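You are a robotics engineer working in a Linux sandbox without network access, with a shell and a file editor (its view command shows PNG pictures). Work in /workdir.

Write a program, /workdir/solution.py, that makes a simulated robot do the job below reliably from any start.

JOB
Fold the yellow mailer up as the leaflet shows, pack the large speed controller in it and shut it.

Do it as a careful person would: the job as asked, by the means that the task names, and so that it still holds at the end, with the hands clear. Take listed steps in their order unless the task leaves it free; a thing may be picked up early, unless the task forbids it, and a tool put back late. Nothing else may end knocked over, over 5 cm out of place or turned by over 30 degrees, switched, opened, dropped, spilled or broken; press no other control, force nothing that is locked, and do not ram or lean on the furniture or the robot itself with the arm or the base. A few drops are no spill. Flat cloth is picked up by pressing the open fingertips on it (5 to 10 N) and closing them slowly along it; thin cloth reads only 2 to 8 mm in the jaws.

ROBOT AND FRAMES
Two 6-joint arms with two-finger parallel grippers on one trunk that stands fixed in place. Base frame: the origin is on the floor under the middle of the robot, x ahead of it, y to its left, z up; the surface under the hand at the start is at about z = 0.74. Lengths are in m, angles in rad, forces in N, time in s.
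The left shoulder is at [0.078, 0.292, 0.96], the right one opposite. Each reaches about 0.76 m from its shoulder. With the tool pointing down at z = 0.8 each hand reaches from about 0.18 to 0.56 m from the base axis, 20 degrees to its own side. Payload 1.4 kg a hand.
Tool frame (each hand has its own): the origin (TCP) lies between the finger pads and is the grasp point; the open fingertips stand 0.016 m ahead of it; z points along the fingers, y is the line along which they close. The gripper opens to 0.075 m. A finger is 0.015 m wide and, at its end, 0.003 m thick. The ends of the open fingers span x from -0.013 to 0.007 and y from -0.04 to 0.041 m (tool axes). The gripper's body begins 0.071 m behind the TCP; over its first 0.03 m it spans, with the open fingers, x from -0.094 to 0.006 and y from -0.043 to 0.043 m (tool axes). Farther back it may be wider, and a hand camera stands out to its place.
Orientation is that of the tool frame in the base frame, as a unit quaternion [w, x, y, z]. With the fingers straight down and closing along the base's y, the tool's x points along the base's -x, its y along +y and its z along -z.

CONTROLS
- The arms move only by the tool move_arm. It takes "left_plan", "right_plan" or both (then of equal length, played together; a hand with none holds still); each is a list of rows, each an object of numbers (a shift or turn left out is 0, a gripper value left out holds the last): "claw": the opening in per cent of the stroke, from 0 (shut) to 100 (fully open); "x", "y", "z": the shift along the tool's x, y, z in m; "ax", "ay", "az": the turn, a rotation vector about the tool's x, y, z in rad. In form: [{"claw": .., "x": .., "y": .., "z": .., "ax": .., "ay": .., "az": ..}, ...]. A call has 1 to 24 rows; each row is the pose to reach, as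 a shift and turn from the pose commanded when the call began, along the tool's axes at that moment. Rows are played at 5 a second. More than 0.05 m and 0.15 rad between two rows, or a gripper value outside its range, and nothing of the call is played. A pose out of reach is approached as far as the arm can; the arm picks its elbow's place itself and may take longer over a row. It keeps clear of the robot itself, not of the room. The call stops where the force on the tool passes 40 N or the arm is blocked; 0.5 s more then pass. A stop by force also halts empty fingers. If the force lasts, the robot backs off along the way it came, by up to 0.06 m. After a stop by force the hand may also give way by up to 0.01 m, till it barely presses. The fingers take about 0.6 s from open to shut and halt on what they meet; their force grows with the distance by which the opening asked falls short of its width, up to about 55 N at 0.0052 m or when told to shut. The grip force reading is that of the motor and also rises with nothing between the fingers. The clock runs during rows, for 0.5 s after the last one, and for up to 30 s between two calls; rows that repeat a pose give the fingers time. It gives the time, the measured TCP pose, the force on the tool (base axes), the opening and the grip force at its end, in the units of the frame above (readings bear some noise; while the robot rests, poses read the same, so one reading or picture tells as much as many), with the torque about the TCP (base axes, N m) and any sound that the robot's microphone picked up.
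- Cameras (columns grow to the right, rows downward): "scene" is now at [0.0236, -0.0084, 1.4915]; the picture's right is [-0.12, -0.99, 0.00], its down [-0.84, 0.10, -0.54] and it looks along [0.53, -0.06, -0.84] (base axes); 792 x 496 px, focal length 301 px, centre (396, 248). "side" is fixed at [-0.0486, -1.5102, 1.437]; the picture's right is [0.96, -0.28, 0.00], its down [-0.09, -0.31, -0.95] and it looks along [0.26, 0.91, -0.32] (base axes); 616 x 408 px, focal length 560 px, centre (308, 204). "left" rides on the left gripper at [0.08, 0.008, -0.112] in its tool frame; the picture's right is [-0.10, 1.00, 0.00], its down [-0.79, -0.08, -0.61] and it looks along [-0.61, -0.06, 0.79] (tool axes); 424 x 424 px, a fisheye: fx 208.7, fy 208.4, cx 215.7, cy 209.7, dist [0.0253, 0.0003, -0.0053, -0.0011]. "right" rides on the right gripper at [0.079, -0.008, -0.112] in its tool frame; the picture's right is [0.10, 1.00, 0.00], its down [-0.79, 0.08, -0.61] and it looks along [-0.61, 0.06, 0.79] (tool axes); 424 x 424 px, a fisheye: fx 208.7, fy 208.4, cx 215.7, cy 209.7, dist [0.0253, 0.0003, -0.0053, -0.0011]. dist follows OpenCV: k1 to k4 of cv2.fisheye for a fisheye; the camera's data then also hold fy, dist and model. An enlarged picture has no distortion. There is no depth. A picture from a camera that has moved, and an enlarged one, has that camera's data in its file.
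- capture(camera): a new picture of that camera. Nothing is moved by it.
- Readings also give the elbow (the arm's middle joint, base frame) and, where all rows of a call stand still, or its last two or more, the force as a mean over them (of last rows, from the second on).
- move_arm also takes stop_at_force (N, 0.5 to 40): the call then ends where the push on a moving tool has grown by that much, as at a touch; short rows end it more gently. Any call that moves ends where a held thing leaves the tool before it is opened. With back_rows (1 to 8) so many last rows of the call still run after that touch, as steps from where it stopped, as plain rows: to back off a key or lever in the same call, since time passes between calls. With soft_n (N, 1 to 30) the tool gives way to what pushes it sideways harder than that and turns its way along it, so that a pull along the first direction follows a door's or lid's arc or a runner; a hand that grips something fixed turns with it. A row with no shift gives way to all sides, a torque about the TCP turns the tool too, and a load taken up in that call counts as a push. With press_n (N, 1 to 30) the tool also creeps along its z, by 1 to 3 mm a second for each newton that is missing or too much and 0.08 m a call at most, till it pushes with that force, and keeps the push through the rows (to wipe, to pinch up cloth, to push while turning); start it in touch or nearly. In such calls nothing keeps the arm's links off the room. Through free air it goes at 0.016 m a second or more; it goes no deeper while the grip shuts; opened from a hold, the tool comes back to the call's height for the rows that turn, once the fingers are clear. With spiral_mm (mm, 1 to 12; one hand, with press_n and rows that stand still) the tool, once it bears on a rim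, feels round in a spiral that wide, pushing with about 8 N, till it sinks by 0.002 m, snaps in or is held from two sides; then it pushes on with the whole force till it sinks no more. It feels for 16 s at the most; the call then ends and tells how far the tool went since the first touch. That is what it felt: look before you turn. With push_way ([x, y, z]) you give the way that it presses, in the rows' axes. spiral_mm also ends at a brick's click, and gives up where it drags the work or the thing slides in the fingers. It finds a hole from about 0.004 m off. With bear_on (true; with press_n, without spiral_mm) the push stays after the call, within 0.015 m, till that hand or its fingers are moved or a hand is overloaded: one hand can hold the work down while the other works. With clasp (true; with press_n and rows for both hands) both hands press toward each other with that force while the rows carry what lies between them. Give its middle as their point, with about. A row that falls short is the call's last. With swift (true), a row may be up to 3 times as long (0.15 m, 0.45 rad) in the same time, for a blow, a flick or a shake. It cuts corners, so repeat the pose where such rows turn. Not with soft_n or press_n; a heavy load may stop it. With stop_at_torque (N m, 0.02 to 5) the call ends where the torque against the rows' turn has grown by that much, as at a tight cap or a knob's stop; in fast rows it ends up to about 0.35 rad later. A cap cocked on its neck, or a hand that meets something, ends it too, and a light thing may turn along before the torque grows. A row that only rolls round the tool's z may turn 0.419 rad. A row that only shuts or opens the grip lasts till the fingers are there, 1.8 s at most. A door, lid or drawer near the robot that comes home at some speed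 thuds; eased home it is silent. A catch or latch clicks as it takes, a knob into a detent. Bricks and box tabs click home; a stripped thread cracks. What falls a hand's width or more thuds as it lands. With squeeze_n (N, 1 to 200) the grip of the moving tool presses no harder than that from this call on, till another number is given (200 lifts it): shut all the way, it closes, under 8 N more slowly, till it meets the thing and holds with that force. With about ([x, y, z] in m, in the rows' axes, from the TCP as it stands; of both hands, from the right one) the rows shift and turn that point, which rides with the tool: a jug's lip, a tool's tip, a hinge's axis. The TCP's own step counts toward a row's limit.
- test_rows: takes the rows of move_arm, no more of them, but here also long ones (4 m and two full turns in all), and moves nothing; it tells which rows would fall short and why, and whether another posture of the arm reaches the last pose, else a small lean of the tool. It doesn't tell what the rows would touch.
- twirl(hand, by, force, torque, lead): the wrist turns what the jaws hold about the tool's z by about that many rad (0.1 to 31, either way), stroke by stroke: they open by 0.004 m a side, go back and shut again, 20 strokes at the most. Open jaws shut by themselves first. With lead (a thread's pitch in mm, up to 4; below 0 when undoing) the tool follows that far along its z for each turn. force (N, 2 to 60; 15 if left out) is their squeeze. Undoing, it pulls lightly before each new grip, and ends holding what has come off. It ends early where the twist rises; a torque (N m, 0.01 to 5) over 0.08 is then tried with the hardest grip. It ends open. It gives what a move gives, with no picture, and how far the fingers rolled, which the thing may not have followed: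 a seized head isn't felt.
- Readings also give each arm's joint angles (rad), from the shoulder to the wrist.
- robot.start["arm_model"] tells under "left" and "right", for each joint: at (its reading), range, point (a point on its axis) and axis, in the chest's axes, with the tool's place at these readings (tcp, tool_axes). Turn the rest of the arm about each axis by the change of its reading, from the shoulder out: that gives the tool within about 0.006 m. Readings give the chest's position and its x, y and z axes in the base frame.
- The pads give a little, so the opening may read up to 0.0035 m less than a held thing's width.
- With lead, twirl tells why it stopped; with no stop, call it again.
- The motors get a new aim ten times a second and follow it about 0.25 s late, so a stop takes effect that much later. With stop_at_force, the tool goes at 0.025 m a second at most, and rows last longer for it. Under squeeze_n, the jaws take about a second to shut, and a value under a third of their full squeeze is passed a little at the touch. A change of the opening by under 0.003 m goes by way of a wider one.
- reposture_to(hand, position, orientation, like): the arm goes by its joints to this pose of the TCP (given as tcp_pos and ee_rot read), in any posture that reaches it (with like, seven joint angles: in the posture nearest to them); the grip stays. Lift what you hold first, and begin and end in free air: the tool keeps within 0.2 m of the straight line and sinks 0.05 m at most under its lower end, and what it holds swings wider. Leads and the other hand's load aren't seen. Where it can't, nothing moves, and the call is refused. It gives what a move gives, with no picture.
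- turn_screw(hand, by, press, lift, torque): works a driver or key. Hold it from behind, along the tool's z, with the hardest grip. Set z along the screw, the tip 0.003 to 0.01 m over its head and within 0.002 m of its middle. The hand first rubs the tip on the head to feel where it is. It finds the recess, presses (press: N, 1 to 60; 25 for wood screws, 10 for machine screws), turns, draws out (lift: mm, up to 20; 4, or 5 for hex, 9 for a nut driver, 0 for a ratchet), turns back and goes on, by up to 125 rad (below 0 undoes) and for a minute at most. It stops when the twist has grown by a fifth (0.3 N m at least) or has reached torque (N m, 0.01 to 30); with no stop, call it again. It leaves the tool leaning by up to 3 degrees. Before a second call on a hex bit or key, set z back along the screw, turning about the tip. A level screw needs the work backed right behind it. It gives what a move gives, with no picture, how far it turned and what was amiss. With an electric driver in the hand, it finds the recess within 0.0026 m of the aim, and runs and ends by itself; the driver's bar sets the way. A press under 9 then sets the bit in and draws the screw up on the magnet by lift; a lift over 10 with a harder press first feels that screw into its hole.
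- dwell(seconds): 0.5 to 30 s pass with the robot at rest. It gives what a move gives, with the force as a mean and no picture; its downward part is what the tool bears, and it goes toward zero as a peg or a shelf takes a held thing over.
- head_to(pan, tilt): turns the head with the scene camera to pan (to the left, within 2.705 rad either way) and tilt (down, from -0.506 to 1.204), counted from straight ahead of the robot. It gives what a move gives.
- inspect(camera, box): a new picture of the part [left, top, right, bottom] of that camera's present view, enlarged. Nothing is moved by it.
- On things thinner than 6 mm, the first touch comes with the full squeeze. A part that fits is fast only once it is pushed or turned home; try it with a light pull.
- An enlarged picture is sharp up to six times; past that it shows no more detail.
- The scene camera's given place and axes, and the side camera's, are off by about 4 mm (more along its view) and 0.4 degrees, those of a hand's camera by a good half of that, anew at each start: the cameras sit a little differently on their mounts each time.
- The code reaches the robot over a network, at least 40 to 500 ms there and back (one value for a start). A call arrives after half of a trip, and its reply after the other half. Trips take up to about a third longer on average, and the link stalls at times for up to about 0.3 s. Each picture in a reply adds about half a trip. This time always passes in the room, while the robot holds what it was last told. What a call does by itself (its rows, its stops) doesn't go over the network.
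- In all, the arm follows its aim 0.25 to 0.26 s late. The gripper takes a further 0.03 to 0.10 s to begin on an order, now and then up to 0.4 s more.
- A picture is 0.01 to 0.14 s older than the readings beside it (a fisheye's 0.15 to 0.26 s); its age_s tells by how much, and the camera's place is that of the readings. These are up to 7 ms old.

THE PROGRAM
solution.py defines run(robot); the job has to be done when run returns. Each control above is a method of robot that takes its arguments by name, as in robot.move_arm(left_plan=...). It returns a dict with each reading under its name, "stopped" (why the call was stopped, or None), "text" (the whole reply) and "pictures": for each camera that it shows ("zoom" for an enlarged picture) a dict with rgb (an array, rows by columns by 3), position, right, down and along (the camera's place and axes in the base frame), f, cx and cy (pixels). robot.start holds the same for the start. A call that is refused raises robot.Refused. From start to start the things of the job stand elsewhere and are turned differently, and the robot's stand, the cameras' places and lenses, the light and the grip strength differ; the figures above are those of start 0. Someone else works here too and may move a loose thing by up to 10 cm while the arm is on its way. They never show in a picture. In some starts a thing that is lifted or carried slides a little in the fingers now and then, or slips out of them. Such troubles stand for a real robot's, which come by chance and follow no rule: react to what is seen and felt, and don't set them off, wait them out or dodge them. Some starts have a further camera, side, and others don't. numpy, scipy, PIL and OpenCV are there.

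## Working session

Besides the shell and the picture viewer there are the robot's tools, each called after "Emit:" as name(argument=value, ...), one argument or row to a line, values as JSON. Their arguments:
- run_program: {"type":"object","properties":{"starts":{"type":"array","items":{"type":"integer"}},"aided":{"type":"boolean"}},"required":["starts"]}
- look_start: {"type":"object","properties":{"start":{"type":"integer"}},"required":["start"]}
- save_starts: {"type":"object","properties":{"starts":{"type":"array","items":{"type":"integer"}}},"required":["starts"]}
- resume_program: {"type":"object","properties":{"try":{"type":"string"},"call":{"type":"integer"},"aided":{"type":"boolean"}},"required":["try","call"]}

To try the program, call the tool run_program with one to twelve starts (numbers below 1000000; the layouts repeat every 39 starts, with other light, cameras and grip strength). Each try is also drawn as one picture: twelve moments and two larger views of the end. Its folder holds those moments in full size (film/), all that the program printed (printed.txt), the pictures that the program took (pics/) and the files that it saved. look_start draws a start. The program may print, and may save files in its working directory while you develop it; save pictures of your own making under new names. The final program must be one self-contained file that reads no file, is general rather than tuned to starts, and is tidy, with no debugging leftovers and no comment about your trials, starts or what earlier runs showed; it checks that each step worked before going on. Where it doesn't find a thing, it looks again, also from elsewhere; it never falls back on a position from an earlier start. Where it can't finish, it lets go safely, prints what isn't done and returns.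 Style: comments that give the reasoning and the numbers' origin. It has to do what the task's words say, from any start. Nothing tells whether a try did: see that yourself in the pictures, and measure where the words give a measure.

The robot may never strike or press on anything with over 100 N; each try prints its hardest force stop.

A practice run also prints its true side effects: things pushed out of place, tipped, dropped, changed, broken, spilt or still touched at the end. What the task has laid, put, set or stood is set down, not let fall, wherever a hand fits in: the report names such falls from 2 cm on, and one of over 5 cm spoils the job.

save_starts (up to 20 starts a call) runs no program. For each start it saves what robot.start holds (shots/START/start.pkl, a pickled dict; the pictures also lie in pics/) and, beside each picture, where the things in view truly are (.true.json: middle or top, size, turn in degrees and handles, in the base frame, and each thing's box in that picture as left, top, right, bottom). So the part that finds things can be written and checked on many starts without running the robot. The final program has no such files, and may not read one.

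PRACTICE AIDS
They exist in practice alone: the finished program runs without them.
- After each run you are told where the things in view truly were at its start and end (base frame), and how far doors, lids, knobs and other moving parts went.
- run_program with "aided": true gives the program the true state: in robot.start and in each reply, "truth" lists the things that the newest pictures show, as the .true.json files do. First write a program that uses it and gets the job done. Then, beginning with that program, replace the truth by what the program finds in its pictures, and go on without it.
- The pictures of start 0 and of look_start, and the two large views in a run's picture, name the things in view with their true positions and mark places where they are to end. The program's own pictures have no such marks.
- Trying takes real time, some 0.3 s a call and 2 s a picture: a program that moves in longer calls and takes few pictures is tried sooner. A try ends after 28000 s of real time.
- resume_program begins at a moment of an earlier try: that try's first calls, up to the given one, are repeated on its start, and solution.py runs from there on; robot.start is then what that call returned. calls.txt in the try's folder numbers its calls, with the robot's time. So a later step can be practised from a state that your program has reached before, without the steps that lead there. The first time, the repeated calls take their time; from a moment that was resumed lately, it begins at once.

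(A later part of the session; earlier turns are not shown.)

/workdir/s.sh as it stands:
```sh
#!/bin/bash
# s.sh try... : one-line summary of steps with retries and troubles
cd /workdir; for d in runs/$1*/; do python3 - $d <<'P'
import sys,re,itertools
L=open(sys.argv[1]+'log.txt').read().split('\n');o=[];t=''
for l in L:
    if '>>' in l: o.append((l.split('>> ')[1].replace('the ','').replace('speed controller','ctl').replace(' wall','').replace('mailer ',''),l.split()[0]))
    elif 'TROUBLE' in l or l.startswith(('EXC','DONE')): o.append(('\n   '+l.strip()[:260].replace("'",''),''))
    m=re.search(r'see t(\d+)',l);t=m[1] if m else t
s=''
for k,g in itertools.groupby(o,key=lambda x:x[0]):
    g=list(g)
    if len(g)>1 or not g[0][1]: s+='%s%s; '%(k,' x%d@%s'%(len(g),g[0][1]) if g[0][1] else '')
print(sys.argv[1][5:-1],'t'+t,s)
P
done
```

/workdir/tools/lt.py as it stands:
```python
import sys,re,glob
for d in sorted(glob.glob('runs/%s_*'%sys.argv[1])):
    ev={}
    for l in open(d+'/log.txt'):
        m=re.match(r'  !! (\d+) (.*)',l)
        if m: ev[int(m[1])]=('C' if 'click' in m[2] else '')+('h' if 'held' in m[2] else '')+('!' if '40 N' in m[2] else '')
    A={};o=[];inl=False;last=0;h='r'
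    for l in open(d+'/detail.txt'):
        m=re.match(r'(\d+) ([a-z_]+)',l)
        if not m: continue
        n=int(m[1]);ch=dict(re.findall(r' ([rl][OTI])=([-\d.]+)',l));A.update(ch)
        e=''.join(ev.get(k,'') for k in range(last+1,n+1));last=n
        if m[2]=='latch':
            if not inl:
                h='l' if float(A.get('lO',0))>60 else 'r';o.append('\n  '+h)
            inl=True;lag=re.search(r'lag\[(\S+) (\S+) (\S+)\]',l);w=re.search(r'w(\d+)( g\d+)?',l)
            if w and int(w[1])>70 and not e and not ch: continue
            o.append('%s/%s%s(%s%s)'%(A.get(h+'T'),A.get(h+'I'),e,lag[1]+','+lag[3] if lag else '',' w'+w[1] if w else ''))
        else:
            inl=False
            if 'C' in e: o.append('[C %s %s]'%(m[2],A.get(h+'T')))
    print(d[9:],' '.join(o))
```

```bash
cd /workdir; ./s.sh 101 | uniq | cut -c1-220 | awk 'NR<60'; python3 tools/lt.py 101 | cut -c1-200 | head -70
```

```text
101_start61 t1168 pry up front x3@155; 
   DONE; 
101_start63 t1192 pry up front x3@145; 
   TROUBLE [set_aside] Failed(the speed controller is no longer where it was); lock right x2@300; lock left x4@371; 
   EXC [(experiment, 2177), (do_job, 2002), (fold_side, 2109), (fold_side, 1772), (ensure, 2141), (ensure, 1146)] Failed(could not lock the left wall: it did not stay so); 
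101_start69 t1344 pry up front x4@155; slide on x2@221; lock right x2@318; 
   DONE; 
101_start71 t1152 pry up front x3@152; fold back x2@209; lock right x4@298; 
   EXC [(experiment, 2177), (do_job, 2002), (fold_side, 2109), (fold_side, 1772), (ensure, 2141), (ensure, 1146)] Failed(could not lock the right wall: it did not stay so); 
101_start72 t1049 pry up front x4@161; fold back x2@234; lock right x4@326; 
   EXC [(experiment, 2177), (do_job, 2002), (fold_side, 2109), (fold_side, 1772), (ensure, 2141), (ensure, 1146)] Failed(could not lock the right wall: it did not stay so); 
101_start73 t577 
   TROUBLE [step, pry, park, swing, follow, follow] Failed(a hand fell short); pry up front x3@163; fold front x3@197; 
   EXC [(experiment, 2177), (do_job, 1994), (raise_front, 2105), (raise_front, 1535), (ensure, 2141), (ensure, 1146)] Failed(could not fold the front wall: it did not stay so); 
101_start74 t1151 pry up front x4@133; lock right x2@277; 
   DONE; 
101_start76 t1472 
   TROUBLE [stroke, slide_blank, slide, move, follow, follow] Failed(stopped in row 10 (right hand): the force on the tool passed i; slide into reach x3@54; loosen back x2@123; slide on x2@189; pry up front x7@205; slide
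   DONE; 
101_start77 t1320 pry up front x4@154; slide on x2@218; slide on x2@253; lock right x2@316; lock left x2@393; 
   DONE; 
101_start78 t1102 
   TROUBLE [set_aside] Failed(the speed controller is no longer where it was); set ctl aside x2@33; 
   TROUBLE [set_aside] Failed(the speed controller is no longer where it was); 
   TROUBLE [set_aside] Failed(the speed controller is no longer where it was); pry up front x5@204; lock right x4@357; 
   EXC [(experiment, 2177), (do_job, 2002), (fold_side, 2109), (fold_side, 1772), (ensure, 2141), (ensure, 1146)] Failed(could not lock the right wall: it did not stay so); 
101_start86 t1393 slide into reach x4@52; pry up front x4@188; slide on x2@254; lock right x2@339; lock left x3@418; 
   DONE; 
101_start95 t1465 set ctl aside x2@24; slide into reach x2@68; loosen back x2@123; pry up front x3@196; lock left x4@373; 
   DONE; 
start61 
  r 97/50( w35) 73/101h( w14) 75/104( w75) [C press 86] 
  l 99/50( w35) 72/101h( w15) 80/100(1,1 w75) [C press 85]
start63 
  r 98/47(1,4 w36) 71/106( w17) 55/62( w75) 
  r 71/81( w35) 71/105( w14) 76/103( w75) [C press 86] 
  l 99/49(0,2 w35) 73/99( w14) 70/108( w74) 
  l 70/81( w36) 71/103( w14) 55/64( w75) 
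  l 70/82(-1,-2 w35) 71/104(-1,-2 w14) 55/64( w75) 
  l 69/82( w35) 70/105(-1,-1 w14) 70/109( w75)
start69 
  r 99/48( w35) 71/105h( w14) 71/109(1,0 w75) 
  r 71/81( w36) 71/104(-2,-4 w14) 75/104( w75) [C press 85] 
  l 98/50(0,1 w36) 72/103h( w14) 76/103(2,1 w75) [C press 85]
start71 
  r 98/49(0,2 w36) 71/104h( w14) 70/109(0,2 w75) 
  r 69/82( w36) 71/105( w14) 54/64( w75) 
  r 69/82( w36) 71/104( w14) 54/64( w75) 
  r 69/83( w35) 71/105( w14) 54/65( w75)
start72 
  r 99/46( w35) 75/97( w15) 70/107( w75) 
  r 70/81(-1,-1 w36) 71/106( w14) 55/64(0,0 w75) 
  r 69/82( w36) 71/106( w14) 54/64( w75) 
  r 70/83( w35) 71/104( w14) 70/109( w74)
start73 
start74 
  r 98/49(1,3 w36) 72/102h( w14) 70/108( w74) 
  r 70/81( w36) 70/105( w14) 75/104(0,1 w75) [C press 86] 
  l 99/49(0,1 w35) 71/104h(5,1 w14) 77/102(1,1 w75) [C press 85]
start76 
  r 98/50( w35) 73/100( w14) 70/108( w75) 
  r 70/82( w35) 71/104( w14) 75/104( w74) [C press 85] 
  l 98/51(-1,-1 w36) 73/100(9,1 w15) 80/100h( w75) [C press 86]
start77 
  r 98/49(0,2 w36) 72/101h( w14) 70/109( w75) 
  r 71/82( w35) 71/104( w14) 75/104h( w75) [C press 84] 
  l 98/48(0,3 w36) 72/101h( w14) 70/108(2,1 w75) 
  l 71/81( w35) 71/103( w14) 74/104h(1,0 w75) [C press 85]
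start78 
  r 98/51( w36) 70/108h( w14) 54/63( w75) 
  r 70/83( w35) 70/105( w14) 54/64(0,0 w75) 
  r 69/83( w35) 71/105( w14) 54/65(0,0 w75) 
  r 68/83( w36) 71/104h(-1,-2 w14) 71/105( w75)
start86 
  r 99/47( w36) 71/104h( w14) 70/108( w75) 
  r 70/80( w36) 71/105( w13) 76/103(0,0 w75) [C press 86] 
  l 98/48(1,2 w36) 71/107h(4,1 w14) 71/109(3,1 w74) 
  l 70/81( w36) 71/106(-2,-2 w20) 55/64(0,0 w75) 
  l 69/82( w36) 71/106(-1,-3 w13) 75/104(0,1 w75) [C press 85]
start95 
  r 98/51( w36) 71/106h( w14) 79/100( w75) [C press 86] 
  l 99/49(0,2 w35) 73/101(9,1 w14) 71/104( w74) 
  l 69/82(-1,-2 w36) 71/106(-1,-3 w14) 55/64(0,0 w75) 
  l 69/83(-2,-2 w35) 71/105(-2,-3 w14) 54/64( w75) 
  l 68/83(-1,-2 w36) 70/106( w14) 74/105(0,1 w75) [C press 85]
```

```bash
cd /workdir && cat src/50_steps.py | head -290
```

```text
# ---------------------------------------------------------------- folding
#
# Lengths are in mm in the mailer's frame, with x toward the side of the hand that works.
# A crease yields at about 0.2 N m per 100 mm and springs back to about 0.6 of the angle it was
# bent to, so a fold that is to stay at 90 degrees is bent to 150.  The arms give way sideways
# by some 6 mm per newton, so each path names the force that its crease should take.

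def polar(hinge, out, radius, angle, off=0):
    """A point of a panel that lay flat toward out and is folded up by angle; off lies outside."""
    return hinge + turn(np.cross(out, Z), angle) @ (radius * out - off * Z)


def inward(out, angle):
    """The way that folds such a panel further."""
    return turn(np.cross(out, Z), angle) @ Z


def back_hinge(angle):
    """Where along its crease the back wall is pushed at this angle."""
    return np.array([np.interp(angle, (90, 125), (48, 25)), 51.5, 1.5])


def back_axes(angle):
    """How the hand that pushes it leans, to keep clear of the lid and within reach."""
    return hand(270, np.interp(angle, (100, 135), (45, 20)), np.interp(angle, (20, 70), (-20, 0)))


def on_lid(lid, radius, off=0):
    """A point of the lid in front of the backstop, with the lid so many degrees from upright."""
    return polar((-15, 51.5, 54.4), Y, radius, 90 + lid, off)


def tilted(toward_robot, outward):
    """A hand that closes along y, turned about the lid's crease."""
    return turn(X, toward_robot) @ hand(360, outward)


class Folder(Mover):
    """The steps of the leaflet."""

    def pry(self, h, hinge, out, length, bearing, rest=0, top=28, squeeze=15):
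        """Raise a panel that no finger fits under.

        One finger stands on the card behind the crease, the other squeezes the panel's cut
        edge, and the hand tips over the first to carry that edge up.
        """
        reach, rise = length * np.cos(np.radians(rest)), length * np.sin(np.radians(rest))
        behind = min(70 - reach - 0.1 * rise, 50)   # leaves the outer finger 5 mm beyond the edge

        def goal(lean, width, gap, force):
            return self.at(h, polar(hinge - behind * out + 4.5 * Z, out, width / 2, lean),
                           turn(np.cross(out, Z), lean) @ hand(bearing), gap, -force * Z)

        def squeezing(lean):
            across = rise + 1.5 + behind * np.sin(np.radians(lean))
            width = behind * np.cos(np.radians(lean)) + np.sqrt(max(length**2 - across**2, 0))
            return goal(lean, width, 7.5, 22)
        self.press(22, goal(-3, STROKE, STROKE, 0), above=30 + rise, within=1.5)
        self.options = {"squeeze_n": squeeze}
        self.move(20, squeezing(-3))
        self.wait(0.5)
        with suppress(Failed):      # a steep panel snaps upright, and the jolt may stop the hand
            self.move(25, [squeezing(lean) for lean in np.linspace(0, top, 4)[1:]])
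        self.move(60, [goal(top, gap, gap, force) for gap, force in
                       zip(np.linspace(self.arms[h].width, STROKE, 4)[1:], (22, 22, 16))])
        self.options = {"squeeze_n": 200}
        self.lift(h, by=15)
        self.move(80, goal(12, STROKE, STROKE, 0).but((42 + 1.2 * rise) * Z))
        self.park(h)

    def loosen(self, h):
        """Pry up the end of a side wall, so that a finger can get under it later."""
        name = h + " inner"

        def step():
            self.folds[name] = 6
            # Beside the tab: on the side that suits the reach, and keeps the camera off the deck.
            self.pry(h, (140, 25 if self.place.x < 0.345 else -25, 0), X, 53.7, 270)
        self.ensure(f"loosen the {h} wall", lambda: self.folds[name] > 3.5, step, self.see)

    def loosen_back(self):
        """The same for the back wall, by its ear, since the lid hangs on its own edge."""
        def step():
            self.folds["back"] = 5
            self.pry("left", (96, 51.5, 0), Y, 49, 355, top=26)
        self.ensure("loosen the back wall", lambda: self.folds["back"] > 3.5, step, self.see, 6)

    def crease(self, h, hinge, out, R, aim, downward):
        """Press a wall down toward the floor till it is bent to aim, and let it rise.

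        A push that is more downward than square to the wall keeps the mailer from sliding, but
        the finger slips on a wall that slopes the way in which the wrist gives.
        """
        def goal(angle, force):
            return self.at(h, polar(hinge, out, 42, angle, 4), R, self.arms[h].gap,
                           force * unit(inward(out, angle) - downward * Z), finger=out)
        for more, force in ((0, 10), (5, 14), (8, 17), (10, 20), (12, 23), (14, 26)):
            self.move(40, goal(aim + more, force))
            along, up = (self.tips(h, finger=out) - hinge) @ np.column_stack([out, Z])
            radius = np.hypot(up, along)
            if np.degrees(np.arctan2(up, along) + 4 / radius) > aim or radius < 22:
                break
        self.move(60, goal(aim + more, 0.8 * force))
        self.wait(4)        # the crease goes on setting for a few seconds
        self.move(50, [goal(angle, part * force)
                       for angle, part in ((148, 0.5), (138, 0.15), (120, 0), (105, 0))])

    def see_wall(self, end, steepest=96):
        """Measure the front or back wall; creasing it bends its ears outward."""
        ears = [{f"{h} {end} ear": angle for h in HANDS} for angle in range(-51, 1, 3)]
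        self.see(angles(end, 0, steepest), ears if self.folds[end] > 70 else [])

    def raise_front(self):
        def pry():
            rest = max(self.folds["front"], 0)
            self.folds["front"] += 15
            self.pry("left", (55, -51.5, 0), -Y, 52.9, 360, rest, 30, 15 if rest < 8 else 11)

        def fold():
            def goal(p, push=(0, 0, 0)):
                return self.at("left", p, R, 45, push, finger=-Y)
            hinge, R, rest = np.array([42, -51.5, 1.5]), hand(360, 30, -5), self.folds["front"]
            self.ready()
            self.press(22, self.at("right", (50, 22, 6), hand(360, 35, -5)))
            self.swing(goal((42, -98, 90)))
            self.move(80, goal((42, -98, min(36, 0.6 * rest))))
            self.work(40, [goal(polar(hinge, -Y, 42, angle, 3),
                                8 * (angle - rest) / (135 - rest) * inward(-Y, angle + 12))
                           for angle in (90, 105, 120, 135)])
            self.crease("left", hinge, -Y, R, aims.pop(0), 0.1)
            self.folds.update({"front": 88, "left front ear": -16, "right front ear": -16})
            self.move(60, goal((42, -75, 45)))
            self.lift(*HANDS, by=70)
            self.ready()
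        aims = [144, 147, 150]
        # From 45 degrees on, a fingertip pushes the wall up instead of jamming on its edge.
        self.ensure("pry up the front wall", lambda: self.folds["front"] > 45, pry,
                    lambda: self.see_wall("front", 75), 11)
        self.ensure("fold the front wall", lambda: len(aims) < 3 and self.folds["front"] > 82,
                    fold, lambda: self.see_wall("front"))

    def behind_back(self, angle, radius=163, moment=200, slide=0):
        """The left fingers under the back wall and the lid, which rise as one."""
        way = inward(Y, angle) + slide * inward(Y, angle + 90)
        return self.at("left", polar(back_hinge(angle), Y, radius, angle, 5), back_axes(angle),
                       push=moment / radius * way)

    def lift_back(self):
        """Swing the back wall up by the lid, whose length keeps the force small.

        It stays half way, which makes the mailer shorter and leaves room over its front wall.
        """
        def step():
            self.press(16, self.at("right", (30, 5, 6), hand(360, 28, -14)), above=65)
            # In under the tuck flap from its side, behind the wing.
            self.swing(self.at("left", (95, 217, 60), R))
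            self.move(60, self.at("left", (85, 217, 9), R), free=True)
            self.settle("left")
            self.move(30, [self.at("left", p, R) for p in ((66, 217, 9), (50, 214, 22))])
            self.folds["back"] = 46
            self.move(70, [self.behind_back(angle) for angle in range(15, 91, 15)])
            self.move(100, [self.behind_back(angle, moment=0) for angle in (75, 60, 45, 38)]
                      + [self.beside(self.behind_back(38), 110 * X)])
            self.lift("right", by=70)
            self.ready()
        R = back_axes(0)
        self.ensure("lift the back wall", lambda: self.folds["back"] > 30, step,
                    lambda: self.see_wall("back"))

    def fold_back(self):
        def step():
            # The lid will sweep over the floor, so the right hand holds its side wall instead.
            self.press(25, self.at("right", (174, 0, 6.5), hand(360, 38), 67))
            start = goal(min(self.folds["back"] - 8, 60), moment=0)
            self.swing(self.beside(start, 110 * X))
            self.move(100, start, free=True)
            # The finger slides down the lid onto the wall, or the lid's crease would give.
            self.move(60, [goal(60, 163, 100), goal(75), goal(90, 158, 250, 0.5)]
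                      + [goal(angle, radius, 300, 1) for angle, radius in
                         ((105, 135), (120, 110), (130, 85), (135, 62), (138, 44))])
            self.crease("left", back_hinge(140), Y, back_axes(140), aims.pop(0), 1)
            self.folds.update({"back": 87, "left back ear": -12, "right back ear": -12})
            self.move(70, [self.at("left", (40, 62, 47), hand(270, 35, 3)),
                           self.at("left", (70, 85, 60), hand(270, 45, 3)),
                           self.at("left", (170, 85, 100), hand(270, 45))])
            self.lift("right")
            self.ready()
        goal = self.behind_back
        aims = [140, 142, 144, 145]     # any further, and the lid bears on the front wall
        # Under the lid's weight the wall will sag by another 5 degrees.
        self.ensure("fold the back wall", lambda: self.folds["back"] > (84.5 if aims else 81),
                    step, lambda: self.see_wall("back"), len(aims))

    def straighten_ear(self, h):
        """Push a back ear forward from behind its wall, where poke_ear cannot get round it."""
        def goal(angle, force=0):
            along, outside = (turn(Z, -angle) @ axis for axis in (X, Y))
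            return self.at(h, (80, 52, 22) + 41 * along + 8 * outside, hand(270, 52, -15),
                           push=-force * outside)
        first = goal(self.folds[h + " back ear"] - 25)
        self.swing(self.beside(first, (60, 0, 15)))
        self.move(80, first, free=True)
        self.folds[h + " back ear"] = 10
        self.move(60, [goal(0, 1), goal(18, 1.5), goal(36, 1.5)])
        self.move(80, [goal(5), self.beside(goal(5), (60, 0, 15))])
        self.ready(h)

    def poke_ear(self, h, end):
        """Turn an ear in with the shut fingers, low down so that its wall is not pushed over."""
        def axes(angle):
            # These leans keep the hand clear of the lid and the walls all the way round.
            if end == "back":
                knots = (-30, 0, 50, 100)
                table = (386, 388, 388, 365), (50, 48, 42, 34), (-30, -26, -24, -20)
            else:
                knots, table = (0, 50, 100), ((370, 372, 365), (44, 45, 42), (-20, -16, 0))
            return hand(*(np.interp(angle, knots, row) for row in table))

        def goal(angle):
            along, outside = (turn(Z, -sign * angle) @ axis for axis in (X, sign * Y))
            height = np.interp(angle, (-30, 0, 50, 90, 140), (15, 13, 18, 20, 15))
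            push = (-outside * np.interp(angle, (60, 110), (1.7, 1.3))
                    - Z * np.interp(angle, (60, 120), (0, 1.2)))
            return self.at(h, (80, sign * 52, height) + 36 * along + 7 * outside, axes(angle),
                           push=push * np.interp(angle - rest, (-15, 10), (0, 1)))
        sign, top = (1, 162) if end == "back" else (-1, 146)
        rest = self.folds[f"{h} {end} ear"]
        start = min(-20, rest - 15)
        self.swing(self.beside(goal(0), (37, 0, 30)).but(R=goal(start).R))
        self.move(80, [self.beside(goal(start), x * X) for x in (37, 3)], free=True)
        self.folds[f"{h} {end} ear"] = 84
        self.move(45, [goal(angle) for angle in np.linspace(start + 12, top, 11)])
        self.wait(2)
        self.move(70, [self.beside(goal(angle), 0 * X) for angle in np.linspace(top - 15, 75, 4)]
                  + [self.beside(goal(70), 50 * X)])

    def fold_ears(self, h):
        def still_out():
            return [end for end in ("back", "front") if self.folds[f"{h} {end} ear"] < 72]

        def step():
            self.press(14, self.at(OTHER[h], (39, 5, 6), hand(360, 30, -14)), above=65)
            for end in still_out():
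                if self.folds[end] < 76:
                    self.square_wall(h, end)
                if end == "back" and self.folds[h + " back ear"] < 5:
                    self.straighten_ear(h)
                self.poke_ear(h, end)
            self.lift(OTHER[h], by=70)
            self.ready()

        def look():
            self.see(angles(h + " back ear", -30, 120), angles(h + " front ear", -30, 120))
        self.ensure(f"turn in the {h} ears", lambda: not still_out(), step, look, 5)

    def square_wall(self, h, end):
        """Push the back or front wall upright, till its ears stand on the floor.

        On a wall that leans out by 7 degrees, they stick up too far to roll a side wall over.
        """
        def goal(angle, off, force=0):
            if end == "back":       # by the wing, which is in the way of the wall itself
                return self.at(h, polar((94, 51.5, 1.5), Y, 101 + off, angle, off), hand(360, 45))
            return self.at(h, polar((62, -51.5, 1.5), -Y, 38, angle, off), hand(360, 40, -22),
                           push=force * Y)
        start = goal(self.folds[end], 28)
        self.swing(self.beside(start, (70, 0, 30)))
        self.move(80, start, free=True)
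        self.move(40, goal(98 if end == "back" else 94, 4, 2))     # the lid's crease gives, too
        self.wait(2)
        self.move(100, [goal(85, 25), self.beside(goal(85, 25), (70, 0, 30))])
        self.folds[end] = 86

    def raise_side(self, h):
        """Slip a fingertip under the loosened side wall and swing it up; it stays half way."""
        def goal(p, push=(0, 0, 0)):
            return self.at(h, p, hand(270, 45, -19), 45, push, finger=X)
        hinge = (83.3, -27, 1.5)
        self.swing(goal((207, -27, 40)))
        for z in (5.5, 4, 2.5):     # the wall's edge is 6 mm up; at 3 mm the finger is on the table
            self.move(60, goal((207, -27, z)))
            self.settle(h, within=7 - z)
            self.move(30, [goal((190, -27, z)), goal((178, -27, 10))])
            if self.tips(h, finger=X)[0] < 189:     # it has passed the edge, at 193 mm
                break
        else:
            raise Failed("the finger does not get under it")
        self.move(60, [goal(polar(hinge, X, 95, angle, 3), 2 * inward(X, angle))
```

```bash
cd /workdir && sed -n '290,420p' src/50_steps.py; cat tools/lt.py; cat d.sh r.sh
```

```text
        self.move(60, [goal(polar(hinge, X, 95, angle, 3), 2 * inward(X, angle))
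                       for angle in (15, 30, 45, 60, 75, 85)])
        self.move(80, [goal(polar(hinge, X, 100, 60, 3)), goal(polar(hinge, X, 140, 45, 3))])

    def roll_goal(self, h, angle):
        """The inner finger on the inner wall, when that has turned by angle from flat.

        The ears stop the outer wall at 90 degrees; from there on the two creases of the wall's
        top bend, and the outer finger closes in to keep the outer wall upright.
        """
        if angle <= 90:
            p = polar((83.3, -19, 1.5), X, 87, angle, 2)
        else:
            crease = polar((83.3, -19, 54.5), X, 6.8, 45 + angle / 2)
            p = polar(crease, X, 27, angle, np.interp(angle, (180, 270), (3, 1.5)))
        lean = np.interp(angle, (40, 90), (20, 12))
        to_outer = (np.interp(angle, (180, 215), (102, 85)) - p[0]) / np.cos(np.radians(lean))
        gap = np.interp(angle, (40, 90), (0, 55)) if angle <= 90 else min(55, to_outer)
        push = inward(X, min(angle, 170)) * np.interp(angle, (40, 90, 115, 180, 215),
                                                      (0, 1, 4, 7, 6))
        if angle > 170:
            push[0] = -np.interp(angle, (170, 225), (1.4, 3))
        return self.at(h, p, hand(270, lean, -20), gap, push, finger=-X)

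    def latch(self, h):
        """Pinch the inner wall toward the outer till its tab clicks into the floor's slot."""
        def goal(z, gap, down=0, lean=-2):
            return self.at(h, (85, -19, z), hand(270, lean, -20), gap, -down * Z, finger=X)
        self.move(30, [goal(24, 36, 2, 4), goal(16, 36, 1)])
        self.move(15, [goal(16, gap) for gap in (31, 26, 22, 18, 14)]
                  + [goal(15, 9, 3).but(gap=14)])
        # The tab is over the slot at a gap of under 10 mm, and drops as the pinch eases.
        for gap in (8.5, 12, 7, 10.5):
            if "click" not in self.heard:
                self.grip(h, gap)
        # A wall that has not latched springs open, and would cling between half-open fingers.
        gap, aside = (30, 0) if "click" in self.heard else (STROKE, 8)
        free = self.at(h, self.tips(h), hand(270, 0, -20), 15)
        self.arms[h].goal = free
        self.move(20, self.beside(free, aside * X).but(gap=gap))
        self.move(60, self.beside(free, (aside, 0, 72)).but(gap=gap))
        self.move(120, self.beside(free, (130, -20, 95)).but(gap=gap))

    def fold_side(self, h):
        def folds(outer, top, inner):
            return {h + " outer": outer, h + " top": top, h + " inner": inner}

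        def step():
            # With its camera toward the robot, the holding hand is narrow toward the other.
            holder = self.at(OTHER[h], (36, -16, 5.5), hand(270, 12, -18))
            self.swing(self.beside(holder, (120, -10, 90)))
            self.press(20, holder, above=70)
            for end in ("back", "front"):
                if self.folds[end] < 85.5:
                    self.square_wall(h, end)
            if self.folds[h + " outer"] < 25:
                self.raise_side(h)
            if self.folds[h + " top"] + self.folds[h + " inner"] < 60:
                start = self.roll_goal(h, 28)
                self.move(80, [self.beside(start, (40, 0, 10)), start])
                self.work(40, [self.roll_goal(h, angle) for angle in range(45, 211, 15)])
            else:
                # A wall that was rolled and sprang back only needs standing up again.
                path = [self.at(h, (x, -19, z), hand(270, 32, -20), gap, finger=X) for x, z, gap in
                        ((150, 80, 75), (135, 25, 75), (105, 35, 75), (85, 42, 75), (85, 42, 50))]
                self.swing(path[0])
                self.work(40, path[1:] + [self.roll_goal(h, angle) for angle in (195, 210)])
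            self.lift(OTHER[h], by=80)
            self.move(120, self.beside(holder, (130, -10, 100)))
            self.folds.update(folds(89.5, 83, 96))
            self.latch(h)
            self.ready()
            look()
            if self.folds[h + " outer"] > 80:
                # A push on the wall's top drives the tab right down into its slot.
                self.press(15, self.at(h, (78, -12, 58), hand(360, 5, -12)), above=30, within=1.5)
                self.lift(h, by=30)
                self.ready(h)

        def look():
            self.see([folds(89.5, 86, 93)] + [
                folds(outer, *rest) for outer in range(0, 69, 4)
                for rest in ((0, 6), (20, 20), (40, 35), (54, 45), (45, 65))])

        def is_locked():
            # Unless its tab holds it, the outer wall sooner or later springs back to 50 degrees.
            return "click" in self.heard and self.folds[h + " outer"] > 80
        self.heard = []
        self.ensure(f"lock the {h} wall", is_locked, step, look, 4)

    def fold_wing(self, h):
        """Sweep a wing round with one finger while the other passes behind the lid; then pinch."""
        def axes(angle):
            return (turn(Z, np.interp(angle, (0, 90), (6, 0)))
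                    @ hand(np.interp(angle, (45, 120), (350, 360)), 60))

        def sweep(angle):
            along, outside = (turn(Z, -angle) @ axis for axis in (X, Y))
            return self.at(h, (72.2, 54, 92) + 33 * along + 5 * outside, axes(angle),
                           np.interp(angle, (0, 90, 135), (38, 49, 38)),
                           -outside * np.interp(angle, (-15, 15, 90), (0, 4, 4.5)), finger=-Y)

        def pinch(gap, force=0, x=50):
            return self.at(h, (x, 57, 92), axes(135), gap, -force * X, finger=Y)

        def step():
            holder = self.at(OTHER[h], (40, -8, 6), hand(360, 22, -16))
            self.swing(self.beside(holder, (80, -40, 80)))
            self.press(22, holder, above=55)
            self.swing(self.beside(sweep(-30), 35 * X))
            self.move(80, self.beside(sweep(-30), 4 * X), free=True)
            self.folds[name] = 93
            self.work(40, [sweep(angle) for angle in range(-15, 136, 15)], 0.5)
            self.move(20, [pinch(28, 2.5), pinch(22, 1.5), pinch(16, 1), pinch(next(gaps))])
            self.wait(2)
            self.move(40, [pinch(30), pinch(45), pinch(55), pinch(55, x=110)])
            self.lift(OTHER[h], by=70)
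            self.ready()
        name, gaps = h + " wing", iter((11, 9, 7))
        self.ensure(f"fold the {name}", lambda: self.folds[name] > 85, step,
                    lambda: self.see(angles(name, -15, 120)))

    def pack(self):
        def is_inside():
            x, y, _ = self.place.to_own(self.controller.origin)
            return abs(x) < 35 and -8 < y < 45      # which leaves wings and flap their way down

        def step():
            if self.controller.near(self.place, 90, 180):
                self.swing(self.at("right", (0, -70, 100), hand(270, 0, -30), 60))
            else:
import sys,re,glob
for d in sorted(glob.glob('runs/%s_*'%sys.argv[1])):
    ev={}
    for l in open(d+'/log.txt'):
        m=re.match(r'  !! (\d+) (.*)',l)
        if m: ev[int(m[1])]=('C' if 'click' in m[2] else '')+('h' if 'held' in m[2] else '')+('!' if '40 N' in m[2] else '')
    A={};o=[];inl=False;last=0;h='r'
    for l in open(d+'/detail.txt'):
        m=re.match(r'(\d+) ([a-z_]+)',l)
        if not m: continue
        n=int(m[1]);ch=dict(re.findall(r' ([rl][OTI])=([-\d.]+)',l));A.update(ch)
        e=''.join(ev.get(k,'') for k in range(last+1,n+1));last=n
        if m[2]=='latch':
            if not inl:
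                h='l' if float(A.get('lO',0))>60 else 'r';o.append('\n  '+h)
            inl=True;lag=re.search(r'lag\[(\S+) (\S+) (\S+)\]',l);w=re.search(r'w(\d+)( g\d+)?',l)
            if w and int(w[1])>70 and not e and not ch: continue
            o.append('%s/%s%s(%s%s)'%(A.get(h+'T'),A.get(h+'I'),e,lag[1]+','+lag[3] if lag else '',' w'+w[1] if w else ''))
        else:
            inl=False
            if 'C' in e: o.append('[C %s %s]'%(m[2],A.get(h+'T')))
    print(d[9:],' '.join(o))
#!/bin/bash
# d.sh try from to [grep -v pattern]
cd /workdir; awk -v a=$2 -v b=$3 '$1>=a && $1<=b' $( (ls -d runs/*$1*/; ls -d runs/$1/ 2>/dev/null) | tail -1)detail.txt | grep -v "${4:-press\|ready\|lift\|park}" | sed -E 's/\.[0-9]([],])/\1/g; s/\[ +/[/g; s/ +/ /g; s/ -?0 t0 / /; s/:[0-9]*([0-9][0-9][0-9]) /\1 /; s/ g0//' | cut -c1-170
#!/bin/bash
# r.sh try call [TRUST] : build a solution that goes on with the job from a checkpoint
printf 'RESUME=("%s",%s);TRUST=%s\ndef experiment(j): j.do_job()\n' $1 $2 ${3:-True} | /workdir/b.sh
python3 -c "
import pickle,lzma;C=pickle.loads(lzma.decompress(open('/workdir/runs/$1/cks.pkl','rb').read()));print('ok' if $2 in C else 'NO CHECKPOINT')"
```

```bash
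cd /workdir && sed -n '/^class Goal/,$p' src/10_core.py; sed -n '1,60p' src/30_mailer.py
```

```text
class Goal:
    """A pose for a hand's fingertips, the gap (mm) between them and a force (N) to exert."""

    def __init__(self, hand, p, R, gap=0, push=(0, 0, 0)):
        self.hand, self.R, self.gap = hand, R, gap
        self.p, self.push = np.array(p, float), np.array(push, float)

    def but(self, shift=(0, 0, 0), **changes):
        """The same goal, shifted by so many mm and with these fields changed."""
        return Goal(**{**vars(self), "p": self.p + np.asarray(shift) * MM, **changes})

    def toward(self, other, part):
        return other.but(p=self.p + part * (other.p - self.p),
                         R=rot(part * rotvec(other.R @ self.R.T)) @ self.R,
                         push=self.push + part * (other.push - self.push))


# ---------------------------------------------------------------- both arms in motion

class Motion:
    """Plays paths of the fingertips, leading each joint by its friction."""

    def __init__(self, robot):
        self.robot = robot
        self.arms = {name: Arm(robot.start, name) for name in HANDS}
        self.options = {}           # for the next call of move_arm
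        self.heard = []
        self.carrying = False

    def reach(self, goal):
        arm = self.arms[goal.hand]
        return arm.solve(goal.p, goal.R, arm.joints())

    def must_reach(self, goal, seed=None):
        arm = self.arms[goal.hand]
        for solve in (arm.solve, arm.solve_nearly):
            joints = solve(goal.p, goal.R, arm.joints() if seed is None else seed)
            if joints is not None:
                return joints
        raise Failed(f"the {goal.hand} hand cannot reach {goal.p.round(3).tolist()}")

    def move(self, speed, *paths, free=False):
        """Take a hand along straight lines through a list of goals, at speed mm/s.

        The paths of two hands have equally many goals and keep step.
        """
        paths = [[path] if isinstance(path, Goal) else path for path in paths]
        arms = [self.arms[path[0].hand] for path in paths]
        tracks = [[(arm.joints(), arm.goal)] for arm in arms]
        for goals in zip(*paths):
            legs = [(track[-1][1], goal) for track, goal in zip(tracks, goals)]
            # A turn counts as the way of a point 100 mm from the tips; rows last 0.2 s.
            rows = max(max(np.linalg.norm(b.p - a.p) / (0.2 * speed * MM),
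                           np.linalg.norm(rotvec(b.R @ a.R.T)) / min(0.002 * speed, 0.12))
                       for a, b in legs)
            rows = max(1, int(np.ceil(rows - 0.1)))
            for track, (a, b) in zip(tracks, legs):
                for row in range(1, rows + 1):
                    between = a.toward(b, row / rows)
                    track.append((self.must_reach(between, track[-1][0]), between))
        self.follow({arm.name: track[1:] for arm, track in zip(arms, tracks)}, free)

    def swing(self, *goals):
        """Take hands through free air to their goals, joint by joint."""
        ways = [(goal, self.arms[goal.hand].joints(), self.must_reach(goal)) for goal in goals]
        rows = 3 + int(max(np.linalg.norm(end - now) for _, now, end in ways) / 0.16)
        parts = (1 - np.cos(np.pi * np.arange(1, rows + 1) / rows)) / 2
        # The fingers close only when they are well away from what they may have been round.
        self.follow({goal.hand: [(now + part * (end - now), goal if part > 0.5 else
                                  goal.but(gap=max(goal.gap, self.arms[goal.hand].gap)))
                                 for part in parts] for goal, now, end in ways}, free=True)
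        for goal in goals:
            if self.arms[goal.hand].stopped:
                self.restate_command(goal.hand)

    def grip(self, h, gap, **options):
        """Work the fingers alone."""
        arm = self.arms[h]
        arm.goal = arm.goal.but(gap=gap)
        self.play({h: [(arm.command, gap)]}, **options)

    def wait(self, seconds):
        self.read(self.robot.dwell(seconds=seconds))

    def restate_command(self, h):
        """Rows count from the last command, which a stop resets: give it again outright."""
        arm = self.arms[h]
        p, R = arm.chain(arm.command)[:2]
        try:
            self.read(self.robot.reposture_to(
                hand=h, position=(p - R @ TIP).tolist(),
                orientation=np.roll(Rotation.from_matrix(R).as_quat(), 1).tolist()))
            arm.stopped = False
        except self.robot.Refused:
            pass            # nothing has moved; the next swing tries again

    def settle(self, *hands, within=1.2):
        """Repeat the last goals till the tips are within so many mm of them."""
        for _ in range(3):
            arms = [self.arms[h] for h in hands]
            off = [a.goal for a in arms if np.linalg.norm(a.pose()[0] - a.goal.p) > within * MM]
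            if off:
                self.move(60, *off, free=True)

    def follow(self, tracks, free):
        """Turn joint tracks into commands that allow for friction and force, and play them.

        Where a track ends in free air, what it misses by corrects the arm's idea of friction.
        """
        plans, last_ways = {}, {}
        for h, track in tracks.items():
            arm = self.arms[h]
            # A first row takes up the slack; the last step is eased out and then held.
            track = [(arm.joints(), arm.goal.but(gap=track[0][1].gap))] + track
            track.insert(-1, (0.25 * track[-2][0] + 0.75 * track[-1][0], track[-1][1]))
            rates = np.gradient([q for q, _ in track], axis=0)
            ways = np.clip(rates / 0.0005, -1, 1)
            rates[[0, -1]] = 0
            plans[h] = []
            for (q, goal), way, rate in zip(track, ways, rates):
                lead = arm.lead(q, way, goal.push)
                plans[h].append((q + lead - arm.slack(lead) + WRIST_LAG * rate, goal.gap))
            plans[h].append(plans[h][-1])
            arm.goal, last_ways[h] = track[-1][1], ways[-1]
        count = len(next(iter(plans.values())))
        for part in np.array_split(np.arange(count), -(-count // 24)):
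            self.play({h: [plan[i] for i in part] for h, plan in plans.items()})
        for h, way in last_ways.items() if free else ():
            short = np.clip((tracks[h][-1][0] - self.arms[h].joints()) * way, -0.008, 0.008)
            self.arms[h].trail += 0.4 * short * [way == 1, way == -1]

    def play(self, plans, **options):
        """One call of move_arm with rows given as (commanded joints, gap)."""
        calls = {}
        for h, plan in plans.items():
            arm = self.arms[h]
            stations = [(*arm.chain(q)[:2], gap) for q, gap in [(arm.command, arm.gap), *plan]]
            p0, R0, _ = stations[0]
            calls[h + "_plan"] = rows = []
            for (last_p, last_R, last_gap), (p, R, gap) in zip(stations, stations[1:]):
                step = np.r_[R0.T @ (p - R @ TIP - p0) + TIP, rotvec(R0.T @ R)]
                rows.append(dict(zip(("x", "y", "z", "ax", "ay", "az"), map(float, step))))
                if gap != last_gap:
                    rows[-1]["claw"] = float(100 * gap / STROKE)
                # Swift rows may turn by over 0.15 rad, which a change of lead can need.
                if (np.linalg.norm(rotvec(last_R.T @ R)) > 0.145
                        or np.linalg.norm(p - last_p) > 0.045):
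                    options["swift"] = True
        reply = self.robot.move_arm(**calls, **options, **self.options)
        for h, plan in plans.items():
            self.arms[h].command, self.arms[h].gap = plan[-1]
        self.options = {}
        self.read(reply)
        # Near a joint's limit the robot may lean the tool by 3 degrees, which does no harm.
        leant = re.search(r"short by 0\.0(0[0-3])? m and 0\.0([0-5]\d?)? rad", reply["text"])
        for h in plans if leant else ():
            self.arms[h].stopped = True
        if reply["stopped"] or "out of reach" in reply["text"] and not leant:
            # A stop resets the commands of both arms, also of one that only holds.
            row = re.search(r"row (\d+)", str(reply["stopped"]))
            rest = {h: plan[int(row.group(1)) - 1 if row else -1:] or plan[-1:]
                    for h, plan in plans.items()}
            count = len(next(iter(rest.values())))
            for h, arm in self.arms.items():
                rest.setdefault(h, [(arm.command, arm.gap)] * count)
                arm.command, arm.stopped = arm.reading.copy(), True
            if "held thing left" in str(reply["stopped"]) and not self.carrying:
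                # Card that gives way between the fingers reads as a lost thing: go on.
                self.ramp({h: plan[0] for h, plan in rest.items()})
                return self.play(rest)
            for arm in self.arms.values():
                arm.goal = Goal(arm.name, *arm.pose(), arm.gap)
            raise Failed(reply["stopped"] or "a hand fell short")

    def ramp(self, rows):
        """Bring the commands to these (joints, gap) in a few steps, however far off they are."""
        plans = {}
        for h, (q, gap) in rows.items():
            arm = self.arms[h]
            plans[h] = [(arm.command + part * (q - arm.command), gap) for part in (0.2, 0.6, 1)]
            arm.gap = -1        # a stop halts the fingers too, so they are told afresh
        self.play(plans)

    def read(self, reply):
        self.heard += re.findall(r"heard: (\w+)", reply["text"])
        for h, arm in self.arms.items():
            # The TCP's place is given ten times finer than the joint angles: use both.
            q = np.array(reply[h + "_joint angles"])[JOINTS]
            p, R, J, _ = arm.chain(q)
            miss = np.array(reply[h + "_tcp_pos"]) + R @ TIP - p
            arm.reading = q + J[:3].T @ np.linalg.solve(J[:3] @ J[:3].T + 0.01 * np.eye(3), miss)
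            arm.width = reply[h + "_width"] / MM
            arm.force = np.array(reply[h + "_contact_force"])


# ---------------------------------------------------------------- the folding mailer

def panel_table():
    """Each panel's parent, its direction and hinge distance from the middle, and its shape."""
    def both_x(half):
        return half + [(-x, y) for x, y in half[::-1]]

    def both_y(half):
        return half + [(x, -y) for x, y in half[::-1]]
    panels = {
        # The floor's own "fold" is its tipping backward under the weight of the lid.
        "floor": (None, -Y, -51.5, both_x([(83.3, -51.5), (83.3, 51.5)])),
        "front": ("floor", -Y, 51.5, both_x([(5.3, -95), (10.7, -104.4), (80, -104.4),
                                             (80, -51.5)])),
        "back": ("floor", Y, 51.5, both_x([(80, 51.5), (80, 104.4)])),
        "lid": ("back", Y, 104.4, both_x([(72.2, 104.4), (72.2, 204)])),
        "flap": ("lid", Y, 204, both_x([(67.3, 204), *HALF_OUTLINE[-5:]]))}
    ear = [(80, 55), (123.2, 55), (126.9, 58.7), (126.9, 86.9), (102.5, 100.8), (80, 102.8)]
    for side, s in (("left", -1), ("right", 1)):
        for name, parent, hinge, shape in (
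                ("front ear", "front", 80, [(x, -y) for x, y in ear[::-1]]),
                ("back ear", "back", 80, ear),
                ("outer", "floor", 83.3, both_y([(83.3, -51.5), (89, -52.9), (136.3, -52.9)])),
                ("top", side + " outer", 136.3, both_y([(136.3, -48.6), (143.1, -48.6)])),
                ("inner", side + " top", 143.1, both_y([(143.1, -48.6), (193.7, -45.7)])),
                ("wing", "lid", 72.2, HALF_OUTLINE[-16:-7])):
            panels[f"{side} {name}"] = parent, s * X, hinge, [(s * x, y) for x, y in shape[::s]]
    return panels


PANELS = panel_table()


def panel_frames(angles):
    """For each panel the (R, t) that takes its flat points to where the folds put them."""
    frames = {}
    for name, (parent, out, hinge, _) in PANELS.items():
        R, t = frames.get(parent, (np.eye(3), np.zeros(3)))
        fold, pivot = turn(np.cross(out, Z), angles.get(name, 0)), out * hinge + Z * CARD / 2
        frames[name] = R @ fold, t + R @ (pivot - fold @ pivot)
    return frames


def panel_corners(folds):
    """The corners of each panel in the mailer's frame."""
    return [np.array([(x, y, CARD / 2) for x, y in PANELS[name][3]]) @ R.T + t
            for name, (R, t) in panel_frames(folds).items()]


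def panel_map():
    """Which panel lies at each mm of the flat blank (offset by 300), or -1."""
    labels = np.full((601, 601), -1, np.int16)
    for index, (*_, shape) in enumerate(PANELS.values()):
        cv2.fillPoly(labels, [np.int32((np.array(shape)[:, ::-1] + 300) * 16)], index, shift=4)
    return labels


def edge_samples():
```

```bash
cd /workdir && python3 tools/lt.py 100 | cut -c1-120 | tr -d '\n' | sed 's/start/\nstart/g' | cut -c1-260; echo; python3 tools/lt.py 099 | cut -c1-150 | head -20; ls runs | tail -32 | tr '\n' ' '; grep -n "latch" runs/101_start61/detail.txt | head -8 | cut -c1-200
```

```text
start61   r 21/100(-3,31 w36) 18/114( w23) 18/67( w75) 18/67(-1,-3 w75)   r -9/118( w49) -9/119( w49) -1.2/71( w75) -1.2/71( w75)   r 1.9/110(-4,22 w51) 1.9/110( w51) 1.9/71( w75)   r 2.2/109(-7,23 w51) 2.2/109( w51) 2.2/71( w75)
start62   r 98/48(0,3 w35) 72/102h( w14) 76/103( w75) [C press 85]   l 98/50(1,1 w35) 72/102h(7,0 w15) 76/102( w74) [C press 86]
start63   r 89/60(0,2 w35) 71/106h( w14) 50/64( w75)   r 66/86( w35) 71/104( w14) 50/66( w75)   r 65/86( w35) 70/107( w14) 50/66( w74)   r 65/87( w35) 70/104(-2,-3 w14) 50/66(-1,-1 w75)
start64   r 98/49(1,2 w36) 71/105h( w14) 74/104( w75) [C press 85]   l 99/49( w36) 71/106h(6,0 w14) 77/102(2,0 w75) [C press 85]
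start65   r 98/48(0,3 w36) 72/102h( w14) 76/103( w74) [C press 85]   l 98/50( w36) 72/103h(6,1 w14) 70/109(1,1 w74)   l 71/81(-1,-1 w35) 71/107(-3,-3 w12) 76/103(0,0 w75) [C press 85]
start67   r 98/51( w36) 71/103h( w14) 74/105( w75) [C press 85]   l 99/48( w36) 71/105h(6,3 w14) 79/100(2,2 w75) [C press 86]
start68   r 98/46( w36) 72/102h( w14) 76/102( w75) [C press 86]   l 98/50(2,2 w36) 72/101h( w14) 77/102(1,0 w75) [C press 85]
start69 
start91   r 98/48( w36) 72/101h( w14) 71/106h(0,0 w75)   r 70/81( w35) 70/107( w12) 70/109( w75)   r 70/82( w35) 71/103( w14) 74/105( w75) [C press 85]   l 99/49( w36) 73/100h( w14) 76/103(1,2 w74) [C press 86]
start95   r 28/106( w40) 36/116( w22) 21/69( w75) 21/69( w75)   r 32/113( w36) 46/125( w15) 28/73(-1,-1 w75)   r 37/109( w36) 45/122( w18) 29/73( w75) 29/73( w75)   r 37/110( w36) 47/125(-1,-5 w14) 30/74( w75) 30/74( w75)
start97   r 99/48(0,2 w36) 71/106h( w14) 79/100( w75) [C press 86]   l 98/50( w35) 71/104h( w14) 77/102(0,0 w75) [C press 85]
start99   r 99/48( w35) 72/102h( w14) 76/102( w75) [C press 86]   l 98/50( w36) 72/101h(8,2 w15) 75/104h(0,1 w75) [C press 86]

start96 
  r 99/49( w34) 74/97( w15) 74/97( w15) 72/108( w9) 72/108( w9) 72/108( w9)
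098_start91 098_start92 098_start93 098_start95 098_start96 098_start97 098_start98 099_start96 100_start61 100_start62 100_start63 100_start64 100_start65 100_start67 100_start68 100_start69 100_start91 100_start95 100_start97 100_start99 101_start61 101_start63 101_start69 101_start71 101_start72 101_start73 101_start74 101_start76 101_start77 101_start78 101_start86 101_start95 231:311 latch:1712 lag[-1 -1  2] R[65.8,-19.4,17.8]f[4,-3,2]w35 g0 m[4,0,1] -0 t0 F=85 rI=50 rT=97
232:314 latch:1713 lag[-11   3   3] R[69.5,-16.2,17.7]f[-3,3,2]w14 g1 m[-4,2,1] 1 t0 B=86 lO=1.0 rI=101 rO=89 rT=73
233:319 latch:1723 lag[ 0  0 -1] R[82.0,-17.6,14.9]f[-4,4,-2]w75 g0 m[0,2,1] -0 t0 rI=104 rT=75
234:320 latch:1724 lag[-1  1  1] R[80.9,-17.0,88.6]f[0,0,-2]w75 g0 m[0,2,1] -0 t0 
235:321 latch:1725 lag[-1  0  1] R[203.2,-37.9,111.9]f[-2,3,0]w75 g0 m[0,2,1] -0 t0 
262:354 latch:1712 lag[-1 -1  1] L[-68.3,-19.4,16.4]f[-3,-3,4]w35 g2 m[3,1,1] -1 t0 lI=50 lT=99 lbe=90
263:357 latch:1713 lag[10  4  2] L[-70.5,-14.6,17.1]f[3,2,3]w15 g2 m[11,4,1] -1 t0 lI=101 lO=89 lT=72 lbe=89
264:362 latch:1723 lag[1 2 1] L[-77.3,-13.2,17.4]f[2,3,0]w75 g0 m[11,5,1] -1 t0 lI=100 lT=80
```

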